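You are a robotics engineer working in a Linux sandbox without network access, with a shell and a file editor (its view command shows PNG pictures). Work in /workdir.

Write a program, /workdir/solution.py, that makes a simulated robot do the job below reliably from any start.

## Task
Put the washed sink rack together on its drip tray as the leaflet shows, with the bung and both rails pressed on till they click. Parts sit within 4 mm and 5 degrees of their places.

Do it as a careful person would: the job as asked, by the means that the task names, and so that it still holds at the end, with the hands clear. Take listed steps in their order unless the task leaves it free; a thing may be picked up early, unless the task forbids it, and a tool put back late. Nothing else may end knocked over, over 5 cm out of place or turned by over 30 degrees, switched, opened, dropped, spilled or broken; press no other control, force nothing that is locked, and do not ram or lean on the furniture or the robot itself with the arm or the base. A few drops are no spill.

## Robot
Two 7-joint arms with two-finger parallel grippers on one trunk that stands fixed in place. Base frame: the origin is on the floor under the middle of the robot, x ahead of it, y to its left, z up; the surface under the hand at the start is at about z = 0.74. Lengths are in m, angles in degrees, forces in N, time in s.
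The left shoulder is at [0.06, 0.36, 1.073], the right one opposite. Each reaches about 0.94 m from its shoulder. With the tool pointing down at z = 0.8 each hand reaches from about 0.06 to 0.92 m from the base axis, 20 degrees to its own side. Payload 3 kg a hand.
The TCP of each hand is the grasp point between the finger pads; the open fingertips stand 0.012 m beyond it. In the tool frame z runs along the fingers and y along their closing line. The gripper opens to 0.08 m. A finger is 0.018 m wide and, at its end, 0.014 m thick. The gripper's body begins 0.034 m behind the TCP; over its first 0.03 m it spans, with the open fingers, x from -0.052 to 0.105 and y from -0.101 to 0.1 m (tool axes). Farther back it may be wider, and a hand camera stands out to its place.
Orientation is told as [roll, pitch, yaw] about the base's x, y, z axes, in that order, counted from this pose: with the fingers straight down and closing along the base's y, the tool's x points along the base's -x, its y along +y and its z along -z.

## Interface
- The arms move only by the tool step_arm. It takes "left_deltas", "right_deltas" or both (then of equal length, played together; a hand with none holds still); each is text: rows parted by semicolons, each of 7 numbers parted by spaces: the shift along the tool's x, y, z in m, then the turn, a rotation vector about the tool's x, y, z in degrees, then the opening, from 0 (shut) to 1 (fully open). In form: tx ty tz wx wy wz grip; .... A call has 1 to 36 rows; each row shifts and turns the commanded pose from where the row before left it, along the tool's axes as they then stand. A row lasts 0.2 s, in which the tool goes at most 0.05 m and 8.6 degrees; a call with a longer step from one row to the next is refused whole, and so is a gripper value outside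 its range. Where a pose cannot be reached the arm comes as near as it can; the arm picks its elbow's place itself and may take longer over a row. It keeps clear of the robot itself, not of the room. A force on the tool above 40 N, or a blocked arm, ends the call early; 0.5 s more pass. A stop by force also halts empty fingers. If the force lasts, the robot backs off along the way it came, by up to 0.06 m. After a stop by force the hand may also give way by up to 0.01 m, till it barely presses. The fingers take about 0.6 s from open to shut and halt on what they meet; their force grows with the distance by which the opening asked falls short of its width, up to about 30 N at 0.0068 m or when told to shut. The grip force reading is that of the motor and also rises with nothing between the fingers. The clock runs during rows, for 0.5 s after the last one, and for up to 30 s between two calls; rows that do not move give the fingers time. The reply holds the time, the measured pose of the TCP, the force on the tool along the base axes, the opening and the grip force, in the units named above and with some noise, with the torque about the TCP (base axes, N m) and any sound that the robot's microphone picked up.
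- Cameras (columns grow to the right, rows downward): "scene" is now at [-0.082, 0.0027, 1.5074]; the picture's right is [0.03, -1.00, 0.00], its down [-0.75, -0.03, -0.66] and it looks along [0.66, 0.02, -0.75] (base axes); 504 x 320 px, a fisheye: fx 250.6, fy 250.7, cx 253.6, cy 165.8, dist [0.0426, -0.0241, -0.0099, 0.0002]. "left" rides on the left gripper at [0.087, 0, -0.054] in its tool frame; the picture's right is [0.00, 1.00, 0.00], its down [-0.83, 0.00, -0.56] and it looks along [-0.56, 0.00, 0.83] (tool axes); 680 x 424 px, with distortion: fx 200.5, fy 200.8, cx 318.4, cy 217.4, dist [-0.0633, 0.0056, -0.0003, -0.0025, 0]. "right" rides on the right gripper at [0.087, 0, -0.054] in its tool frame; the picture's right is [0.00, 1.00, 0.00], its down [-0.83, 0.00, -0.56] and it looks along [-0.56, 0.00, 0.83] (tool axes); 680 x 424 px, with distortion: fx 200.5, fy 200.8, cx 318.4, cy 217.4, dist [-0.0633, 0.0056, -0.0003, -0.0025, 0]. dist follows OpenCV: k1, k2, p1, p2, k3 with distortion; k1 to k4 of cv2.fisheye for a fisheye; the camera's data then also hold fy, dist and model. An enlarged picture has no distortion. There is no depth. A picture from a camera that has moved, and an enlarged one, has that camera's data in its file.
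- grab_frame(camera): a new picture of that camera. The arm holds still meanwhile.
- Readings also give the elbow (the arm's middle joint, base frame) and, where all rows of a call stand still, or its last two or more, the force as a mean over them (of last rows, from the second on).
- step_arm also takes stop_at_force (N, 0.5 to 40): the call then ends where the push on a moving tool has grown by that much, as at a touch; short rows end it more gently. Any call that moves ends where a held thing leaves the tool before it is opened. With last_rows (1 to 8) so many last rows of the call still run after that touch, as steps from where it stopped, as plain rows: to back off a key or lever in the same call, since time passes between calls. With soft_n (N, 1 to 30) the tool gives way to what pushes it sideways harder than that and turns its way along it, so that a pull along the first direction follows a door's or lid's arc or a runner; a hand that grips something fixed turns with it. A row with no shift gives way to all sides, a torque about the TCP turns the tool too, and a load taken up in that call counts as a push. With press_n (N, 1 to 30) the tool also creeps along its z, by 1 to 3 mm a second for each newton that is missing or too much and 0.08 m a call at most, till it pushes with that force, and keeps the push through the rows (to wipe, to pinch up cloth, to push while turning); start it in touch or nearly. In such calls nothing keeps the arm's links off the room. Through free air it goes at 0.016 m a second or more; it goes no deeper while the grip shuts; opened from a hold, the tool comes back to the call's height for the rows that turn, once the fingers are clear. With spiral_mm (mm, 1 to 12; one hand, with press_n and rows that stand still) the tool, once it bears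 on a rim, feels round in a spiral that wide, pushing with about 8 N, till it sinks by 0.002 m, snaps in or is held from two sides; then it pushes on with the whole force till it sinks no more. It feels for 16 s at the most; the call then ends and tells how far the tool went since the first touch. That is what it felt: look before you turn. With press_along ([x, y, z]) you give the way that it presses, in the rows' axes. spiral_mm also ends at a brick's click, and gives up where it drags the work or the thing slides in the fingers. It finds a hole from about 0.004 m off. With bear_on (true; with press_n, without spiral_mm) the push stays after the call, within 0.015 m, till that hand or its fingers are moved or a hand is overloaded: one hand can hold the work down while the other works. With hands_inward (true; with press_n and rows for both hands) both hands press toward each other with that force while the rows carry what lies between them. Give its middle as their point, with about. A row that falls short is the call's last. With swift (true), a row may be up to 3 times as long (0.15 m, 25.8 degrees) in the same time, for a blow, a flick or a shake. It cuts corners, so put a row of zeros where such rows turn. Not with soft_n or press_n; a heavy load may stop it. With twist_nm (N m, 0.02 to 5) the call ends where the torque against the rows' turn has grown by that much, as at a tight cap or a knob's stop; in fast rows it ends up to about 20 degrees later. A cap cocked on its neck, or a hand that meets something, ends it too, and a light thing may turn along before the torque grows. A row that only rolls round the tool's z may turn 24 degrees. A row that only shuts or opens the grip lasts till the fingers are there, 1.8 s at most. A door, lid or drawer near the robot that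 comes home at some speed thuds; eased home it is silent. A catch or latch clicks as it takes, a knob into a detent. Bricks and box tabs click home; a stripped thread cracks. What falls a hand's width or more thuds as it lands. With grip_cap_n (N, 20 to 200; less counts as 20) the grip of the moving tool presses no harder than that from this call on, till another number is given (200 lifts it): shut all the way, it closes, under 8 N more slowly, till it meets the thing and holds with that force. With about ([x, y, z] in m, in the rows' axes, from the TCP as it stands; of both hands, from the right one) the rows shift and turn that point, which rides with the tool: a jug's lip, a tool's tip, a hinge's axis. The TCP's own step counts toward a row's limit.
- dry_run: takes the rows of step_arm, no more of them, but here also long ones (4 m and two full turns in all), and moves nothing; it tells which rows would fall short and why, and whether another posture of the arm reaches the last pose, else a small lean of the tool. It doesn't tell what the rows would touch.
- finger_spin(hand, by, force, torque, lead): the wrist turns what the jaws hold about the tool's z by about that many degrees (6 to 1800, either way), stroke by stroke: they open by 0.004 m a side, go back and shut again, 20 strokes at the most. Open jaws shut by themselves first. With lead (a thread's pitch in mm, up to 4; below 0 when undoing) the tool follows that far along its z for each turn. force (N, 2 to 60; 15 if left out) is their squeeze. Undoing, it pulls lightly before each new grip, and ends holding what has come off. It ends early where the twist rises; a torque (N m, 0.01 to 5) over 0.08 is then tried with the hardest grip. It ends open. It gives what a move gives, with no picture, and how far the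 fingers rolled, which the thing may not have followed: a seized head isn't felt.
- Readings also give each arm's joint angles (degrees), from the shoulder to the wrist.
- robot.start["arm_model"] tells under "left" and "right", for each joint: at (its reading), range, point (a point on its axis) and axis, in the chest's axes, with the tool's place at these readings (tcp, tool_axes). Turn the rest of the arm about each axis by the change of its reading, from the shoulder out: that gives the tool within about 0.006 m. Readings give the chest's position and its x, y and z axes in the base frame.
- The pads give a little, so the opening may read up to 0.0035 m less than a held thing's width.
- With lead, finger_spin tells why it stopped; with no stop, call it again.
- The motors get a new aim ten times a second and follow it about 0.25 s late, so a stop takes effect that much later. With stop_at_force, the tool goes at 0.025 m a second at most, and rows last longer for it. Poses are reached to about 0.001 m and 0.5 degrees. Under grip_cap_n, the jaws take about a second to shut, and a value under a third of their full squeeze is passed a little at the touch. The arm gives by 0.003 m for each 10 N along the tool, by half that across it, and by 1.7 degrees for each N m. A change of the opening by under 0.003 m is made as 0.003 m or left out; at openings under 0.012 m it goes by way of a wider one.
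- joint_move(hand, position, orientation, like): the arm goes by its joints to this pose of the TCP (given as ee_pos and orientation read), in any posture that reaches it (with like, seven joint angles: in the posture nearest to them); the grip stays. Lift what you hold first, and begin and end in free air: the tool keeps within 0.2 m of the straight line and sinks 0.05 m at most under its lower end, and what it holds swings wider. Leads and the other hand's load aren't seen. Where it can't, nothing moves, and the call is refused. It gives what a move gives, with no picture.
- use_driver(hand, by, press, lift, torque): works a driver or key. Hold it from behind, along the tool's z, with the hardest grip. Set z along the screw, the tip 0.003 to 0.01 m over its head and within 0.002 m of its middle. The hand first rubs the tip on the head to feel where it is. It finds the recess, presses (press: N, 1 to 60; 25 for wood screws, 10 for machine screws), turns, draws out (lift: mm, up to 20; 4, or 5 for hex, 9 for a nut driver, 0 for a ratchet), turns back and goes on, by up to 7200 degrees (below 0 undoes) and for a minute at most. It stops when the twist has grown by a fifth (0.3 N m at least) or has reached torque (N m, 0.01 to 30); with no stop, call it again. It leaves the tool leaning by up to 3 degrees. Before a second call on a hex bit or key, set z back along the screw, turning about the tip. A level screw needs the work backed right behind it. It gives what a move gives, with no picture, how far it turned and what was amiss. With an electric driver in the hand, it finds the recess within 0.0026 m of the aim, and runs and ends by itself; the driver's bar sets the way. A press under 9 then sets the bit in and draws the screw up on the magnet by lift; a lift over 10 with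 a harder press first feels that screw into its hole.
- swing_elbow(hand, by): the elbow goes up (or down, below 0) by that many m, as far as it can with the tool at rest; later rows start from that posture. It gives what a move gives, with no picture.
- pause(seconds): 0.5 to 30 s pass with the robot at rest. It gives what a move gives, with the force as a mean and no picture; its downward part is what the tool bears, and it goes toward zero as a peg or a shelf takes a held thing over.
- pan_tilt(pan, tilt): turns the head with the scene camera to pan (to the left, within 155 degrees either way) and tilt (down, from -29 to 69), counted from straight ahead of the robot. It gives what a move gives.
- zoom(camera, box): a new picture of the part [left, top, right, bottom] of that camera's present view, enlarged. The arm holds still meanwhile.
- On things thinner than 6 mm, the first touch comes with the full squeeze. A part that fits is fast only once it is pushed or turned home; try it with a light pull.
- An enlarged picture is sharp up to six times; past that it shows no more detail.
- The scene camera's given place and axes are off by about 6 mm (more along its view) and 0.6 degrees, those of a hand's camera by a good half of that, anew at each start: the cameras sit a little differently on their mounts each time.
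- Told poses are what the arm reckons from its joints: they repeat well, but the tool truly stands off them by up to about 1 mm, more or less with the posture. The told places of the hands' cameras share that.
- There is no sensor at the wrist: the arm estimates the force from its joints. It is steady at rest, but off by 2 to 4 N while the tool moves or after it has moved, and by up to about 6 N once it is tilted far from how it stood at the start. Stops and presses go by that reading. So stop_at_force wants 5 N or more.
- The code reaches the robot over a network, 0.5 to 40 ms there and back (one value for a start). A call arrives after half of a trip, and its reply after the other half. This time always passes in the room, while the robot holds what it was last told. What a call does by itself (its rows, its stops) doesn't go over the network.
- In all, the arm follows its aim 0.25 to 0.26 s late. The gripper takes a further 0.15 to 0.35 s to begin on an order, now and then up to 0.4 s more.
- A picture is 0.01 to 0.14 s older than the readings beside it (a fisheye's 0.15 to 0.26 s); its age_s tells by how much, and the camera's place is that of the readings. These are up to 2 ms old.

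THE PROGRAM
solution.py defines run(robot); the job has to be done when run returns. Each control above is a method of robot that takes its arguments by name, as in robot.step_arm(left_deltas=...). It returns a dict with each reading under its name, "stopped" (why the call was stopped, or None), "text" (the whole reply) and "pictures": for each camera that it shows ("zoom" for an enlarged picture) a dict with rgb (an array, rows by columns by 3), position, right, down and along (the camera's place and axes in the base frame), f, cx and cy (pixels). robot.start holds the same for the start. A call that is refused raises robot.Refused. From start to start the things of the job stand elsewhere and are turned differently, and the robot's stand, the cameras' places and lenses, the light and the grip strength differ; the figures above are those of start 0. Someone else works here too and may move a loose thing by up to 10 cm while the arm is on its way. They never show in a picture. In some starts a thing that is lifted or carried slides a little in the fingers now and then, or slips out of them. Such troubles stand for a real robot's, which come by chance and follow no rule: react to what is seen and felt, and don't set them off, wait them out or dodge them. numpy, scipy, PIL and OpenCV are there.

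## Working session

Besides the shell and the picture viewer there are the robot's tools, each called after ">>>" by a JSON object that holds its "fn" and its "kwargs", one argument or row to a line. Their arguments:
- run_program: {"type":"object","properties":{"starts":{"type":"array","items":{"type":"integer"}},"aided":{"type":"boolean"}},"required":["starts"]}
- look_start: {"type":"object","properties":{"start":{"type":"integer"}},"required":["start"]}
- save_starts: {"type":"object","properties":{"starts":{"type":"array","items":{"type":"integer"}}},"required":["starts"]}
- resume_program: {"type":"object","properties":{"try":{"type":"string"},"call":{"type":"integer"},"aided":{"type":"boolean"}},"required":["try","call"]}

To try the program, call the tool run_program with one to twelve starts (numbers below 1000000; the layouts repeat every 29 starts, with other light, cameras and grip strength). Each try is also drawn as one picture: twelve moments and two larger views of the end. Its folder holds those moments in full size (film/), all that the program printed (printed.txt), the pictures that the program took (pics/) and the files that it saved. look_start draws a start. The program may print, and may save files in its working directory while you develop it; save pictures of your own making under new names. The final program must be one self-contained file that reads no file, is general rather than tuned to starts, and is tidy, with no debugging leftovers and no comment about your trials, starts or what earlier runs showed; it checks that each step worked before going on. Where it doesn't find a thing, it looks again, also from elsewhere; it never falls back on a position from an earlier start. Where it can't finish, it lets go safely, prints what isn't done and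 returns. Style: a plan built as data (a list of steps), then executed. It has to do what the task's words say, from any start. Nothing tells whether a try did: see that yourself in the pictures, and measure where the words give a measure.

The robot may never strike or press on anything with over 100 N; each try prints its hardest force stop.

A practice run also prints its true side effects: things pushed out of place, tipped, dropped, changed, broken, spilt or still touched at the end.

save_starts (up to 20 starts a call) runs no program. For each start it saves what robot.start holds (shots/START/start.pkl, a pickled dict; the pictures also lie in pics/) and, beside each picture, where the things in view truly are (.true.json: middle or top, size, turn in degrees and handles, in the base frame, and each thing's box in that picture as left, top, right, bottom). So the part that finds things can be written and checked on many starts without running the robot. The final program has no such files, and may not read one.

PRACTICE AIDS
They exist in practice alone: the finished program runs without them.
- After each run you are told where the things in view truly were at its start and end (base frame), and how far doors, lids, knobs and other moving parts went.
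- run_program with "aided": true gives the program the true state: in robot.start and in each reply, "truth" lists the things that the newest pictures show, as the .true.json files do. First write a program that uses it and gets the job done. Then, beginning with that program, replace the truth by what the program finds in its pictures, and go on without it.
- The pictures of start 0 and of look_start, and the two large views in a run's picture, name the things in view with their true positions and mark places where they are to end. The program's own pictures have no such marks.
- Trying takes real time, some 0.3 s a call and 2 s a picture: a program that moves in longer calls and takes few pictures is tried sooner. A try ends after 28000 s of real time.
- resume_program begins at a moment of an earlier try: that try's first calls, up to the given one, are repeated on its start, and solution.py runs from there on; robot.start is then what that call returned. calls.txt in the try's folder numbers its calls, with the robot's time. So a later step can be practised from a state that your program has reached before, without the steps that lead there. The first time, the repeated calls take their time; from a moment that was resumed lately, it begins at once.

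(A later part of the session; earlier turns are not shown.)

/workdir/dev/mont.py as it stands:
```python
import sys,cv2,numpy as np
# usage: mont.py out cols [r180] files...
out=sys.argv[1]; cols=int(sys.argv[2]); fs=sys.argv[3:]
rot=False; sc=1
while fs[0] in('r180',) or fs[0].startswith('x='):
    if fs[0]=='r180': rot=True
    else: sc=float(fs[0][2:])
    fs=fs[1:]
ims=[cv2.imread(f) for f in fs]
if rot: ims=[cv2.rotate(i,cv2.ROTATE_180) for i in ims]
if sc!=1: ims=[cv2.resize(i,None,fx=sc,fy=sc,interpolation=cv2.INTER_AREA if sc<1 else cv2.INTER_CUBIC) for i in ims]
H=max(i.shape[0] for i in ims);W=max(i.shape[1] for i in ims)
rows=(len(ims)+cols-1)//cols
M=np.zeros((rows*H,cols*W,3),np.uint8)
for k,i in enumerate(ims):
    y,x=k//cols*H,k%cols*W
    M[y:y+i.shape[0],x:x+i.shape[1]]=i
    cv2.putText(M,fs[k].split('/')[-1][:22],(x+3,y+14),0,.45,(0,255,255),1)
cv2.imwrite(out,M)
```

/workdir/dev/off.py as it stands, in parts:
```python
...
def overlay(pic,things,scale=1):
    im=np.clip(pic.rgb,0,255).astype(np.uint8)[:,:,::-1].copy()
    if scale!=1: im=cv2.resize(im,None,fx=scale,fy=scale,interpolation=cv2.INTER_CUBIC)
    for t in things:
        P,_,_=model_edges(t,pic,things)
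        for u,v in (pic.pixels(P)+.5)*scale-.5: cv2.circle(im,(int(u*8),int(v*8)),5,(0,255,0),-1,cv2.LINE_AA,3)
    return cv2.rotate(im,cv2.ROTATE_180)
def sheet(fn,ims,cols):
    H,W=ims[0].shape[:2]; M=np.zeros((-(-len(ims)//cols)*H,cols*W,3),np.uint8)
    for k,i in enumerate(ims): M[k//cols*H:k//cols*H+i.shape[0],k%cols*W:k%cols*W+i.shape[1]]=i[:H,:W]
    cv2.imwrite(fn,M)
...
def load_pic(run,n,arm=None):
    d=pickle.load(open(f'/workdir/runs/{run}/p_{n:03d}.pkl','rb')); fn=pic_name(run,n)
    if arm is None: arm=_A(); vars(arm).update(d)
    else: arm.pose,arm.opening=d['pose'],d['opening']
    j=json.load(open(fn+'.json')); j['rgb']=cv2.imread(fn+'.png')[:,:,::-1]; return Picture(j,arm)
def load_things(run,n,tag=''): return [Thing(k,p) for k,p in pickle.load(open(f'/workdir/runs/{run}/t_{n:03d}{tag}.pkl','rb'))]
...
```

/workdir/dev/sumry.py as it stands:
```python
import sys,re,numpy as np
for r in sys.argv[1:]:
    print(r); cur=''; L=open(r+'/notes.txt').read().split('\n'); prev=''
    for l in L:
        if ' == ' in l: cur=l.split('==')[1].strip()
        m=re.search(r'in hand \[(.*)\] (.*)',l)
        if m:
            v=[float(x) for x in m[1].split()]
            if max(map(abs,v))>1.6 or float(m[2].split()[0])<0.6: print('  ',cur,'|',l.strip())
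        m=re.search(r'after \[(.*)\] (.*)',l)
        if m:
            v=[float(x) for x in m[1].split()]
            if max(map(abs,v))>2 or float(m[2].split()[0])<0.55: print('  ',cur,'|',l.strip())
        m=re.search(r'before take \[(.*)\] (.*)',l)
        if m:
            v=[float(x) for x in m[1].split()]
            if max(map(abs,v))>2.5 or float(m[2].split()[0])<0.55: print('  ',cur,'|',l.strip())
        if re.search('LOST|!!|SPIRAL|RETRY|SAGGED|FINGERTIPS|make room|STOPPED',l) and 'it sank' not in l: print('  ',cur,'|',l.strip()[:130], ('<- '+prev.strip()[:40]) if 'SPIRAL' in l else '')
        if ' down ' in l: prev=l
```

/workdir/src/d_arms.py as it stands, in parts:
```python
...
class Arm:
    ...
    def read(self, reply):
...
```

```bash
cd /workdir && python3 dev/sumry.py runs/040_*; sed -n '/== left hoop/,$p' runs/040_start58/notes.txt | grep -v ' sees ' | cut -c1-200
```

```text
runs/040_start58
   left end | 74 STOPPED stopped in row 8 (right hand): the held thing left the tool; the commanded pose is now the measured one 
   left end | 74 !! left end: the right arm was stopped: stopped in row 8 (right hand): the held thing left the tool; the commanded pose is now  
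   left end | 76 LOST end [ 783.  -142.5  740. ] 
   left hoop | 353 SPIRAL <- 352 down [ 0.1  0.  13.6] [ 1.1 -1.5  1.
   left hoop | 359 after [ 0.1  2.2 -0.1 -0.3  0.  -0.3] 0.79 102
   right hoop | 380 SPIRAL <- 379 down [ 0.1  0.3 10.3] [ 1.4 -0.2 -0.
   right hoop | 382 RETRY 
   right hoop | 386 in hand [ 0.9  0.7  6.8 -3.1 -0.2  0.3] 0.75 87
   right hoop | 392 SAGGED 3.75 
   right hoop | 392 RETRY 
   right hoop | 395 in hand [ -0.8  -0.  -11.2   2.3   0.3  -0. ] 0.86 65
   right hoop | 402 SPIRAL <- 401 down [0.1 0.1 9.5] [0.5 1.  0.8]
   right hoop | 404 RETRY 
   right hoop | 415 SPIRAL <- 414 down [-0.   0.8  7. ] [ 0.2 -0.8  0.
   right hoop | 417 RETRY 
   right hoop | 428 SPIRAL <- 427 down [1.1 0.7 5.5] [-1.9 -0.1 -0.2]
   right hoop | 430 RETRY 
   right hoop | 431 !! right hoop: the right hoop does not go in 
   right hoop | 452 !! right hoop: the hoop jams in its block 
   right hoop | 462 LOST block [ 938.4 -264.1  740. ] 
   right hoop | 471 before take [-1.3 -4.   0.5  0.  -0.  -3.7] 0.24 138
   right hoop | 471 LOST hoop [ 948.8 -234.9  744. ] 
   right hoop | 479 LOST hoop [ 986.9 -145.6  743. ] 
   right hoop | 483 !! right hoop: no hand can get at the hoop 
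   right hoop | 484 LOST hoop [ 987.  -145.8  743. ] 
   right hoop | 488 !! right hoop: no hand can get at the hoop 
   right hoop | 489 LOST hoop [ 986.7 -145.5  743. ] 
   right hoop | 493 !! right hoop: no hand can get at the hoop 
   right hoop | 493 !! Traceback (most recent call last): 
   right hoop | 493 !! real 1391 placed 13 
runs/040_start60
   rod 3 | 158 in hand [ 2.5  0.2 -0.  -0.1  0.1  0.3] 0.76 91
   rod 6 | 221 in hand [ 2.8  0.2 -0.  -0.1  0.   0.2] 0.86 88
   rod 6 | 228 in hand [-2.6 -0.1  0.   0.  -0.  -0.3] 0.78 79
   rod 6 | 228 SPIRAL <- 227 down [-0.2 -0.5  4.6] [-1.7 -0.5  0.
   divider | 396 in hand [ 0.2  0.2  5.   0.1 -1.7  0.1] 0.74 106
   divider | 409 !! real 999 placed 16 
runs/040_start66
   bung | 22 make room holder 25.0 1.19 0.21 
   divider | 426 !! real 956 placed 16 
runs/040_start70
   right end | 44 make room holder 5.79 2.85 0.02 
   left rail | 278 in hand [ 0.5  0.2 -1.7 -0.1  0.  -0.1] 0.88 144
   divider | 425 in hand [-0.2 -0.2  5.7  0.3 -1.4 -0.1] 0.75 138
   divider | 432 SPIRAL <- 431 down [-0.5  0.1 80.3] [ 1.   1.1 -0.
   divider | 441 !! real 1174 placed 16 
runs/040_start73
   rod 1 | 118 in hand [-0.   0.3  0.  -0.  -0.   0.1] 0.0 0
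   rod 1 | 118 !! rod 1: the rod does not lie in the fingers as it should 
   rod 1 | 136 in hand [-0.   0.3  0.   0.  -0.   0.1] 0.0 0
   rod 1 | 136 !! rod 1: the rod does not lie in the fingers as it should 
   rod 1 | 155 in hand [-0.   0.3  0.   0.  -0.   0.1] 0.0 0
   rod 1 | 155 !! rod 1: the rod does not lie in the fingers as it should 
   rod 1 | 174 in hand [ 0.   0.2  0.   0.   0.  -0. ] 0.0 0
   rod 1 | 174 !! rod 1: the rod does not lie in the fingers as it should 
   divider | 489 !! real 1127 placed 16 
runs/040_start75
   rod 7 | 238 STOPPED stopped in row 5 (left hand): the held thing left the tool; the commanded pose is now the measured one 
   rod 7 | 238 !! rod 7: the left arm was stopped: stopped in row 5 (left hand): the held thing left the tool; the commanded pose is now the  
   rod 7 | 240 LOST rod [819.8 473.  759. ] 
   right rail | 306 LOST rail [596.9 250.  740. ] 
   divider | 434 in hand [-0.9 -0.1  1.7  0.1  0.2 -0.2] 0.74 138
   divider | 445 !! real 1105 placed 16 
311 == left hoop
311 take hoop right 4.1 [-7.9 -0.  61.6] [186.5   3.6 -31.8   0. ] [180.   0. -32.   0.]
318 before take [ 0.  -0.2 -0.  -0.   0.   0.4] 0.61 97
321 gripped 5.4 [ 0.4 -1.4  0.   0.1  0.   0. ] [-0.   0.6 -1.2]
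323 block 0.94 0.98 0.68
325 in hand [ 0.  0.  0.  0.  0. -0.] 0.62 40
325 rack [-0.7 -1.6 -0. ] 0.08 [774.6  96.4] 0.7 295
325 base [-0.1 -0.2  0. ] -0.01 0.9 46
330 down [ 0.1 -0.1  0.2] [0.5 0.1 2.2]
334 rack [ 0.1 -0.3 -0.1] -0.01 [774.7  96.1] 0.81 264
334 after [ 0.  -0.3 -0.   0.   0.  -0. ] 0.76 79
334 take hoop left 0.5 [ 0.  0. 61.] [ 0.1  0.  -0.   0. ] [ 0.1  0.  -0.   0. ]
341 before take [ 0.1  1.6  0.   0.  -0.  -0.2] 0.72 130
344 gripped 5.4 [-0.2  0.2  0.1 -0.2  0.1 -0.3] [-0.  -2.1 -0.2]
347 in hand [-0.2 -0.   0.   0.3 -0.  -0. ] 0.74 88
347 rack [-0.2  1.6  0.6] -0.48 [773.9 100. ] 0.46 190
347 base [-0.   0.1  0.1] 0.05 0.69 120
351 down [-0.1  0.2 13.6] [ 1.4 -1.6  0.5]
352 down [ 0.1  0.  13.6] [ 1.1 -1.5  1.1]
353 in hand [-0.  0.  0.  0.  0.  0.] 0.82 73
353 SPIRAL
354 STOPPED stopped in row 2 (left hand): it sank and bears again, or is held from two sides; the commanded pose is now the measured one
355 down [ 0.8  3.8 -1. ] [ 1.4 -2.8  4.3]
359 rack [ 0.1 -0.3 -0.1] -0.07 [773.8  99.7] 0.48 178
359 after [ 0.1  2.2 -0.1 -0.3  0.  -0.3] 0.79 102
359 == right hoop
359 take hoop right 3.9 [-7.9  0.  61.6] [  6.9   3.9 -31.8   0. ] [ -0.4  -0.2 -32.    0. ]
365 before take [0.1 0.  0.  0.  0.  0.1] 0.86 128
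368 gripped 5.4 [ 0.7  1.6  0.4 -0.2  0.1  0. ] [ 0.1  0.9 -0.6]
371 block 0.93 0.97 0.84
373 in hand [ 0.2 -0.2  0.   0.3  0.1 -0.2] 0.8 65
373 rack [ 1.5 -3.5  0.8] 0.59 [774.4  96.3] 0.67 395
373 base [-0.3 -0.1  0.1] -0.03 0.84 162
378 down [ 0.2  0.  10.3] [ 1.8 -0.5 -0.3]
379 down [ 0.1  0.3 10.3] [ 1.4 -0.2 -0.8]
380 in hand [-0.  -0.  -0.   0.1 -0.  -0. ] 0.96 52
380 SPIRAL
382 down [-1.5 -4.   8.9] [ 3.6  1.4 -0.7]
382 RETRY
386 in hand [ 0.9  0.7  6.8 -3.1 -0.2  0.3] 0.75 87
386 rack [-1.9 -1.9  0. ] -0.64 [773.5  94.4] 0.68 450
386 base [-0.2  0.   0. ] -0.06 0.55 190
391 down [-0.4  0.8 17.8] [-0.3  0.8  1.3]
392 down [-0.6  0.8 17.7] [-0.2  0.2  0.9]
392 SAGGED 3.75
392 RETRY
395 in hand [ -0.8  -0.  -11.2   2.3   0.3  -0. ] 0.86 65
395 rack [ 0.  -0.1  0.1] -0.12 [773.7  94.3] 0.75 382
395 base [-0.2 -0.   0. ] -0.01 0.8 106
400 down [0.3 0.4 9.6] [0.4 0.3 0.1]
401 down [0.1 0.1 9.5] [0.5 1.  0.8]
402 in hand [-0.  0. -0.  0.  0.  0.] 0.95 50
402 SPIRAL
404 down [-4.8  0.4  8.1] [ 5.  -1.9  0.9]
404 RETRY
408 in hand [-0.2 -0.3 -0.   0.7 -0.1 -0.3] 0.77 65
408 rack [-6.5 -1.5  1. ] -0.91 [768.4  92.8] 0.78 392
408 base [-0.1  0.   0.1] -0.04 0.87 173
413 down [-0.   0.6  7. ] [ 0.3 -0.3  0.2]
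414 down [-0.   0.8  7. ] [ 0.2 -0.8  0.3]
415 in hand [ 0.   0.1  0.   0.1 -0.   0.1] 0.96 48
415 SPIRAL
417 down [-4.7  3.9  5.8] [ 3.3 -1.7 -0.8]
417 RETRY
421 in hand [ 0.4 -0.3  0.   0.8  0.2 -0.3] 0.72 65
421 rack [-5.6  0.3  0.8] -0.97 [764.1  93. ] 0.75 337
421 base [-0.1  0.1 -0. ] -0.02 0.87 135
426 down [0.9 0.5 5.6] [-1.9  0.1 -0.4]
427 down [1.1 0.7 5.5] [-1.9 -0.1 -0.2]
428 in hand [ 0.  -0.  -0.   0.8 -0.1  0.2] 0.8 58
428 SPIRAL
430 down [-0.8 -3.5  4.6] [ 2.6 -0.2  0.8]
430 RETRY
431 !! right hoop: the right hoop does not go in
437 down [ 1.7  0.7 17.5] [0.  0.5 0.6]
438 down [ 1.5  0.8 17.5] [-0.5  1.1  0.7]
441 take hoop right 3.9 [-7.9 -0.  61.6] [186.8   3.8 -31.8   0. ] [177.6  -1.3 -32.    0. ]
447 before take [-0.4 -0.   0.   0.  -0.  -1.9] 0.77 97
450 gripped 4.7 [ 0.3 -0.7  0.6  0.2 -0.1  0.2] [-0.1 -2.2  0.2]
452 block 0.22 0.73 14.53
452 !! right hoop: the hoop jams in its block
457 down [ 0.4  0.1 -1.5] [-0.5  0.5  0.9]
460 take hoop right 3.9 [-7.9 -0.  61.6] [184.8   2.7 -31.9   0. ] [177.6  -1.3 -32.    0. ]
462 LOST block [ 938.4 -264.1  740. ]
466   offer block [ 939.5 -261.4  740.     0.    -0.     9.4] 0.22 0.71 343
466   offer block [ 945.7 -254.4  740.    -0.    -0.   170. ] 0.71 0.8 343
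466   offer block [ 945.6 -254.4  740.    -0.    -0.   170. ] 0.71 0.79 343
466   offer block [ 953.  -255.7  740.    -0.    -0.   169.9] 0.5 0.82 343
466 take hoop right 6.3 [17.9  0.  61.6] [-11.9  -6.6 -31.3   0. ] [ -2.4  -1.3 -32.    0. ]
471 before take [-1.3 -4.   0.5  0.  -0.  -3.7] 0.24 138
471 LOST hoop [ 948.8 -234.9  744. ]
475   offer hoop [ 950.9 -233.6  744.    -0.     0.   170.3] 0.22 0.0 289
475   offer hoop [ 987.1 -152.   743.    70.1  -68.   -68. ] 0.64 0.5 188
475   offer hoop [829.7 -19.  743.   90.    0.    0. ] 0.0 0.0 0
475   offer hoop [ 987.1 -151.1  743.    70.8  -66.8  -66.8] 0.61 0.5 188
479   offer hoop [ 950.  -234.   744.    -0.     0.   169.8] 0.18 0.0 563
479   offer hoop [ 986.9 -145.6  743.    70.2  -67.8  -67.8] 0.59 0.98 296
479   offer hoop [827.4 -18.8 743.   89.9   4.7   4.7] 0.0 0.01 0
479   offer hoop [ 986.5 -135.7  743.    70.5  -67.4  -67.4] 0.48 0.99 217
479 LOST hoop [ 986.9 -145.6  743. ]
483   offer hoop [ 987.  -145.8  743.    70.2  -67.8  -67.8] 0.68 0.98 145
483   offer hoop [781.4 -33.8 743.   69.3  69.3  69.3] 0.0 0.0 0
483   offer hoop [779.8 -25.5 743.   74.5  60.4  60.4] 0.0 0.0 0
483   offer hoop [790.3 -31.6 743.   72.   64.8  64.8] 0.0 0.0 0
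483 !! right hoop: no hand can get at the hoop
484 LOST hoop [ 987.  -145.8  743. ]
488   offer hoop [ 986.7 -145.5  743.    70.2  -67.8  -67.8] 0.72 0.98 127
488   offer hoop [781.5 -34.1 743.   69.3  69.3  69.3] 0.0 0.0 0
488   offer hoop [779.9 -25.7 743.   74.5  60.4  60.4] 0.0 0.0 0
488   offer hoop [785.8 -42.6 743.   63.2  78.   78. ] 0.0 0.0 0
488 !! right hoop: no hand can get at the hoop
489 LOST hoop [ 986.7 -145.5  743. ]
493   offer hoop [ 986.9 -145.7  743.    70.2  -67.8  -67.8] 0.7 0.98 145
493   offer hoop [781.3 -33.8 743.   69.3  69.3  69.3] 0.0 0.0 0
493   offer hoop [779.6 -25.4 743.   74.5  60.4  60.4] 0.0 0.0 0
493   offer hoop [790.2 -31.6 743.   72.   64.8  64.8] 0.0 0.0 0
493 !! right hoop: no hand can get at the hoop
493 !! Traceback (most recent call last):
  File "solution.py", line 2076, in run
    _dump(job, i); note('==', PLAN[i].name); job.do(PLAN[i])
                                             ~~~~~~^^^^^^^^^
  File "solution.py", line 1996, in do
    raise Trouble(f"the {step.name} failed {TRIES} times")
<run_path>.Trouble: the right hoop failed 5 times

493 !! real 1391 placed 13
```

```bash
cd /workdir && sed -n '/== rod 1/,/== rod 3/p' runs/040_start73/notes.txt | grep -v ' sees ' | cut -c1-200; ls runs/040_start73/o_1[01]*
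```

```text
107 == rod 1
107 take rod left 0.8 [-30.   0.   0.] [-109.6   -0.     0.     0. ] [-90.   0. -16.   0.]
112   slide [ 0.1  0.2 -0. ]
112 before take [-0.8  0.3  0.1  0.  -0.   0.2] 0.66 164
115 gripped 9.0 [-0.5 -0.5 -0.6  0.2 -0.1 -0. ] [ 0.1 -0.1  1.5]
118   slide None
118 in hand [-0.   0.3  0.  -0.  -0.   0.1] 0.0 0
118 !! rod 1: the rod does not lie in the fingers as it should
122 down [ 0.1 -0.1  0.1] [-1.8  0.7  3.2]
125 take rod left 0.9 [-30.   0.   0.] [-109.4   -0.     0.     0. ] [-90.   0. -16.   0.]
130   slide [-0. -0.  0.]
130 before take [-0.2  0.4  0.   0.  -0.   0.1] 0.6 172
133 gripped 9.0 [-0.3  0.1  0.5 -0.  -0.2 -0.2] [-0.3  0.   0.9]
136   slide None
136 in hand [-0.   0.3  0.   0.  -0.   0.1] 0.0 0
136 !! rod 1: the rod does not lie in the fingers as it should
141 down [-0.1  0.1  0. ] [-0.1  1.   5.9]
144 take rod left 1.0 [-30.   0.   0.] [-109.3   -0.     0.     0. ] [-90.   0. -16.   0.]
149   slide [-0. -0.  0.]
149 before take [-0.1 -0.2  0.1 -0.  -0.  -0.1] 0.67 168
152 gripped 9.0 [-0.2 -0.5  0.5  0.1 -0.2 -0.3] [-0.5 -0.1  0.9]
155   slide None
155 in hand [-0.   0.3  0.   0.  -0.   0.1] 0.0 0
155 !! rod 1: the rod does not lie in the fingers as it should
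159 down [ 0.2  0.2 -0.2] [0.6 0.1 1.5]
162 take rod left 0.9 [-30.   0.   0.] [-109.3    0.     0.    -0. ] [-90.   0. -16.   0.]
167   slide [-0. -0.  0.]
167 before take [-0.1  0.4  0.   0.  -0.   0.2] 0.66 169
170 gripped 9.0 [-0.3  0.4  0.2  0.1  0.4  0.3] [0.1 0.7 0.3]
174   slide None
174 in hand [ 0.   0.2  0.   0.   0.  -0. ] 0.0 0
174 !! rod 1: the rod does not lie in the fingers as it should
179 down [ 0.4  0.2 -0.1] [-1.8  0.5  4.2]
182 take rod left 1.1 [-30.   0.   0.] [-109.1    0.     0.    -0. ] [-90.   0. -16.   0.]
187   slide [ 0.1  0.2 -0. ]
187 before take [-0.6 -0.1  0.1  0.  -0.   0.2] 0.59 172
190 gripped 9.0 [ 0.6  0.2  0.1 -0.1 -0.1 -0. ] [0.2 0.7 0.9]
193   slide [-0. -0. -0.]
193 in hand [ 0.1  0.2  0.   0.  -0.   0.1] 0.96 82
193 rack [0.9 1.  0.6] 0.01 [774.9  99.7] 0.71 182
193 base [0.  0.  0.1] -0.0 0.87 88
198 down [ 0.3  0.4 -0.3] [-0.6  0.8  1.8]
202 rack [-0.1 -0.   0.8] 0.12 [774.9  99.5] 0.77 164
202 after [ 0.   0.1  0.  -0.1 -0.   0.2] 0.82 139
202 == rod 2
202 take rod left 2.2 [-30.   0.   6.] [-109.4    0.     0.    -0. ] [-89.8   0.1 -40.    0. ]
207   slide [ 0.1  0.2 -0. ]
207 before take [-1.2  0.6  0.1  0.  -0.   0.3] 0.63 172
210 gripped 9.0 [-0.6 -1.2 -0.   0.   0.1 -0.2] [0.1 0.9 0.5]
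213   slide [-0.   0.8  0. ]
213 in hand [ 0.9  0.3  0.  -0.1 -0.   0.1] 0.82 94
213 rack [ 0.2 -0.1  0.7] 0.08 [775.1  99.3] 0.8 116
213 base [-0.   0.1  0.1] -0.01 0.88 106
218 down [-0.1 -0.  -0.3] [-0.9  1.7  4. ]
222 rack [-0.5 -0.1  0.7] 0.08 [774.6  99.2] 0.76 144
222 after [ 0.2 -0.1  0.3 -0.  -0.  -0.1] 0.75 141
222 == rod 3
runs/040_start73/o_107.jpg
runs/040_start73/o_109.jpg
runs/040_start73/o_111.jpg
runs/040_start73/o_112.jpg
runs/040_start73/o_118.jpg
```

```bash
cd /workdir && python3 dev/mont.py /tmp/m.png 2 runs/040_start73/o_118.jpg runs/040_start73/o_193.jpg runs/040_start58/o_347.jpg runs/040_start58/o_353.jpg runs/040_start58/o_373.jpg runs/040_start58/o_380.jpg; sed -n '/== left end/,/== rod 1/p' runs/040_start58/notes.txt | grep -v ' sees ' | cut -c1-200; grep -E 'rack|base' runs/040_start58/notes.txt | cut -c1-100
```

```text
65 == left end
65 take end right 5.5 [39. -0. 45.] [181.7  -0.   -0.    0. ] [-0.1  0.   0.  -0. ]
70 before take [ 0.1 -0.   0.5 -0.   0.   0. ] 0.84 268
73 gripped 23.8 [-0.   0.6  0.3  0.2 -0.3  0.1] [ 2.4  0.5 -0.7]
74 STOPPED stopped in row 8 (right hand): the held thing left the tool; the commanded pose is now the measured one
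74 !! left end: the right arm was stopped: stopped in row 8 (right hand): the held thing left the tool; the commanded pose is now the measured one
76 LOST end [ 783.  -142.5  740. ]
83 rack [-0.4 -0.4  0.3] 0.04 [775.1  98.4] 0.78 2362
83   fallen end [ 785.1 -142.8  770.3] [-0.  0.  1.] [114.  97.  95.  88.  99.  89.] 0.79
89   fallen end [ 785.1 -142.6  770.6] [-0.  0.  1.] [118.  96.  91.  92.  95.  96.] 0.76
89 take end right 5.3 [13.8 -0.  47.9] [181.6  -0.2   8.    0. ] [-0. -0. -8.  0.]
94 before take [ 0.4  0.1  0.1 -0.   0.   0. ] 0.94 255
97 gripped 23.8 [ 0.3  0.1 -0.1  0.2  0.1  0.1] [-1.2 -0.2 -0.5]
101 in hand [ 0.3 -0.1 -0.1 -0.1 -0.3 -0.1] 0.95 179
104 down [0.8 0.6 0.5] [0.2 0.  3.7]
107 take end left 1.8 [ 0. -0. 45.] [-0.  0.  0. -0.] [-0.  0.  0. -0.]
113 before take [ 0.4 -0.1  0.2 -0.   0.  -0. ] 0.94 253
116 gripped 23.8 [-0.5  0.3  1.  -0.1 -0.1  0.1] [-0.8 -0.9  1.6]
119 in hand [ 0.1  0.2 -0.6  0.  -0.4  0. ] 0.94 168
119 rack [-1.   0.1  0.7] -0.09 [774.  100.5] 0.76 305
119 base [ 0.   0.1 -0.1] 0.05 0.81 248
124 down [ 0.5 -0.2  0.6] [-1.1  0.8  2.1]
128 rack [-1.  -0.8  0.7] 0.1 [773.3  99.6] 0.69 194
128 after [ 0.7  1.   0.4 -0.1 -0.  -0. ] 0.94 251
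128 == rod 1
34 rack [ 0.2 -1.9  0.7] 0.12 [774.7  99.1] 0.82 198
34 base [ 0. -0.  0.] -0.0 0.82 198
44 rack [ 0.3 -0.5  1. ] -0.06 [775.2  98.5] 0.85 88
56 rack [-0.2  0.6  0.6] -0.07 [775.1  99.2] 0.81 344
56 base [-0.  0.  0.] -0.01 0.83 276
65 rack [ 0.3 -0.4  0.4] -0.01 [775.4  98.8] 0.82 386
83 rack [-0.4 -0.4  0.3] 0.04 [775.1  98.4] 0.78 2362
119 rack [-1.   0.1  0.7] -0.09 [774.  100.5] 0.76 305
119 base [ 0.   0.1 -0.1] 0.05 0.81 248
128 rack [-1.  -0.8  0.7] 0.1 [773.3  99.6] 0.69 194
139 rack [1.8 1.8 1. ] -0.1 [775.  101.5] 0.68 251
139 base [0.  0.  0.2] 0.01 0.89 128
148 rack [-0.7 -0.   1.2] 0.03 [774.3 101.4] 0.7 175
159 rack [-0.3 -0.4  0.6] -0.03 [774.  101.1] 0.58 202
159 base [-0.   0.1  0.2] 0.0 0.82 147
168 rack [-0.3  0.2  0.7] 0.03 [773.8 101.3] 0.79 159
179 rack [ 0.1 -0.   0.9] -0.05 [773.8 101.3] 0.63 230
179 base [-0.   0.1  0.1] 0.0 0.86 169
188 rack [-0.5  0.4  0.9] 0.19 [773.5 101.6] 0.78 209
199 rack [ 0.5 -0.3  0.3] -0.12 [773.8 101.2] 0.6 357
199 base [-0.1  0.1  0.3] 0.01 0.82 219
208 rack [ 0.1 -0.   0.6] 0.0 [773.9 101.2] 0.72 343
219 rack [-0.1 -0.1  0.5] -0.02 [773.8 101.1] 0.62 440
219 base [-0.1  0.1  0.1] 0.01 0.81 252
228 rack [0.1 0.1 0.8] -0.02 [773.9 101.1] 0.79 333
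240 rack [-0.1 -0.3  0.4] -0.14 [773.6 100.8] 0.6 494
240 base [0.1 0.2 0.1] 0.05 0.8 303
248 rack [-0.2 -0.1  0.5] 0.13 [773.5 100.8] 0.71 400
260 rack [ 0.2 -0.   0.7] 0.09 [773.7 100.9] 0.57 552
260 base [-0.2  0.   0.1] -0.01 0.71 349
269 rack [ 0.1 -0.2  0.3] 0.03 [773.9 100.7] 0.65 497
280 rack [-0.8 -1.8  0.9] 0.03 [773.1  99. ] 0.55 330
280 base [-0.3  1.2  0.5] -0.17 0.6 212
290 rack [0.5 0.8 1.1] -0.18 [773.2  99.7] 0.62 304
301 rack [ 1.  -1.2  0.1] 0.13 [774.   98.6] 0.51 420
301 base [-0.1 -0.1  0. ] -0.01 0.59 118
311 rack [ 1.5 -0.6  0.3] 0.08 [775.4  98. ] 0.65 281
325 rack [-0.7 -1.6 -0. ] 0.08 [774.6  96.4] 0.7 295
325 base [-0.1 -0.2  0. ] -0.01 0.9 46
334 rack [ 0.1 -0.3 -0.1] -0.01 [774.7  96.1] 0.81 264
347 rack [-0.2  1.6  0.6] -0.48 [773.9 100. ] 0.46 190
347 base [-0.   0.1  0.1] 0.05 0.69 120
359 rack [ 0.1 -0.3 -0.1] -0.07 [773.8  99.7] 0.48 178
373 rack [ 1.5 -3.5  0.8] 0.59 [774.4  96.3] 0.67 395
373 base [-0.3 -0.1  0.1] -0.03 0.84 162
386 rack [-1.9 -1.9  0. ] -0.64 [773.5  94.4] 0.68 450
386 base [-0.2  0.   0. ] -0.06 0.55 190
395 rack [ 0.  -0.1  0.1] -0.12 [773.7  94.3] 0.75 382
395 base [-0.2 -0.   0. ] -0.01 0.8 106
408 rack [-6.5 -1.5  1. ] -0.91 [768.4  92.8] 0.78 392
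408 base [-0.1  0.   0.1] -0.04 0.87 173
421 rack [-5.6  0.3  0.8] -0.97 [764.1  93. ] 0.75 337
421 base [-0.1  0.1 -0. ] -0.02 0.87 135
```

View /tmp/m.png

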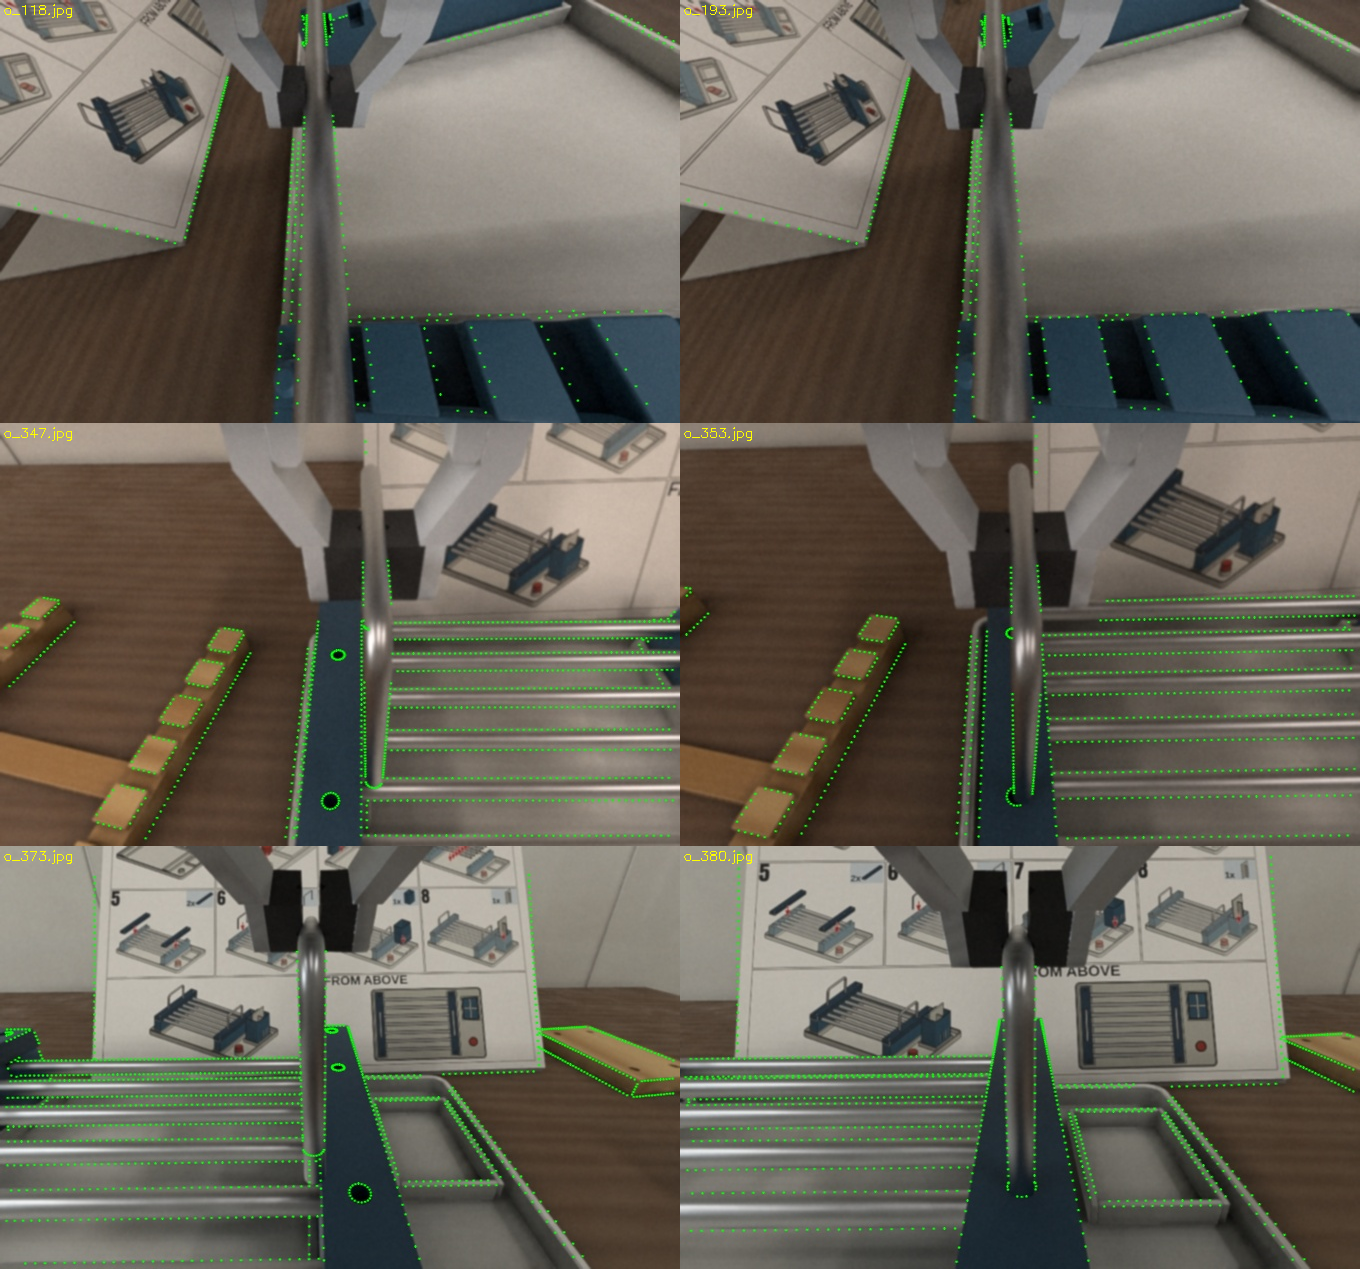

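```bash
cd /workdir && cat > /tmp/v.py <<'E'
exec(open('/workdir/dev/off.py').read())
run='040_start58'
ims=[]
for n in (365,371,373,380,386,395):
    pic=load_pic(run,n)
    try: things=load_things(run,n)
    except Exception: things=[]
    hoops=[t for t in things if t.kind=='hoop']
    im=overlay(pic,[],2); im2=overlay(pic,things,2)
    ims+= [im[:,480:880],im2[:,480:880]] if n in (373,380,386) else [im2[:,480:880]]
sheet('/tmp/m.png',ims[:10],5)
E
python3 /tmp/v.py; awk '$1>=365 && $1<=392' runs/040_start58/track.txt | cut -c1-220
```

```text
366 right [-13.8  -1.5 -28.8] [-0.6  1.5 -1. ] [ 0.2  0.1 -0. ] 15.5 [ 1.5 -0.9  0.1] {} False
367 right [ 13.2   1.6 -21.2] [-0.5  1.6 -0.8] [ 0.2  0.1 -0. ] 15.5 [ 0.   1.  -0.9] {'stop_at_force': 12} False
368 right [0. 0. 0.] [-0.5  1.5 -0.7] [0.2 0.1 0.1] 5.4 [ 0.1  0.9 -0.6] {} False
369 right [ 0.  0. 20.] [-1.   1.9 -1.1] [ 0.2  0.1 -0. ] 5.0 [ 0.9  0.1 -1.7] {} False
370 right [ 1.  -1.9  1.1] [ 0.1 -0.2 -0.1] [ 0.2  0.1 -0. ] 5.0 [ 0.3  1.1 -1.1] {} False
372 right [-167.6  316.5   64.2] [-0.4 -1.2  0.1] [ 0.3 -0.   0.2] 5.0 [-0.7  0.1 -2.2] {} False
374 right [  1.4 -15.5   1.1] [-0.1 -0.5  0.6] [-0.2  0.1  0.1] 5.0 [-0.1  0.6 -2.9] {} False
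375 right [  0.   0. -18.] [-0.2 -0.8  0.6] [ 0.1  0.  -0. ] 5.0 [ 0.5  1.2 -1.4] {'stop_at_force': 10} False
376 right [ 0.2  0.8 -0.6] [-0.2  0.2 -0.7] [0.  0.1 0. ] 5.0 [ 1.   0.4 -1.5] {} False
377 right [ 0.2 -0.2  0.7] [-0.   0.3  0.5] [0. 0. 0.] 5.0 [ 1.1  0.5 -2. ] {} False
378 right [  0.   0. -19.] [ 0.2 -0.  12.3] [0. 0. 0.] 5.0 [ 1.8 -0.5 -0.3] {'stop_at_force': 8} True
379 right [ -0.   -0.  -12.3] [ 0.1  0.3 12.3] [0. 0. 0.] 5.0 [ 1.4 -0.2 -0.8] {'stop_at_force': 11} True
381 right [0. 0. 0.] [-1.9 -4.8 -1.6] [ 0.3 -0.5 -0.1] 5.0 [ 0.6 -0.2  5.3] {'press_n': 10, 'spiral_mm': 5, 'press_along': [0.5302574835191982, -0.007344197817544573, 0.8478048501455414]} False
382 right [  0.    0.  -10.8] [-0.3  0.4 10.9] [ 0.2 -0.2  0.1] 5.0 [ 3.6  1.4 -0.7] {'stop_at_force': 8} True
383 right [ 0.   0.  17.1] [-1.9  0.2 -0.8] [-0.4  0.3  0. ] 5.0 [ 0.3  1.1 -2. ] {} False
384 right [ 1.9 -0.2  0.8] [-0.1  0.   0.2] [ 0.2 -0.2  0.1] 5.0 [-0.6  1.3 -1.3] {} False
385 right [ 2.2 -7.   9. ] [ 0.3 -0.4  0.7] [ 0.3 -0.2 -0.2] 5.0 [-0.1  0.8 -0.2] {} False
387 right [-4.9  9.8  5.5] [-0.5 -0.2  0.7] [ 0.2 -0.1  0.1] 5.0 [ 0.6  1.1 -0.8] {} False
388 right [  0.   0. -18.] [-0.1 -1.   0.9] [ 0.2 -0.1  0.1] 5.0 [0.3 0.2 0.3] {'stop_at_force': 10} False
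389 right [ 0.1  1.  -0.9] [-0.2  1.   1. ] [-0.3 -0.   0.1] 5.0 [-0.  -0.5  1.8] {} False
390 right [ 0.2 -1.  -1. ] [-0.4  0.4  0.5] [ 0.2 -0.3  0. ] 5.0 [-0.9  0.4  3.7] {} False
391 right [  0.   0. -19.] [-0.6  0.3 19.7] [ 0.4 -0.1  0.1] 5.0 [-0.3  0.8  1.3] {'stop_at_force': 8} True
392 right [ -0.    0.  -19.7] [-0.7  0.3 19.7] [ 0.4 -0.   0.1] 5.0 [-0.2  0.2  0.9] {'stop_at_force': 11} True
```

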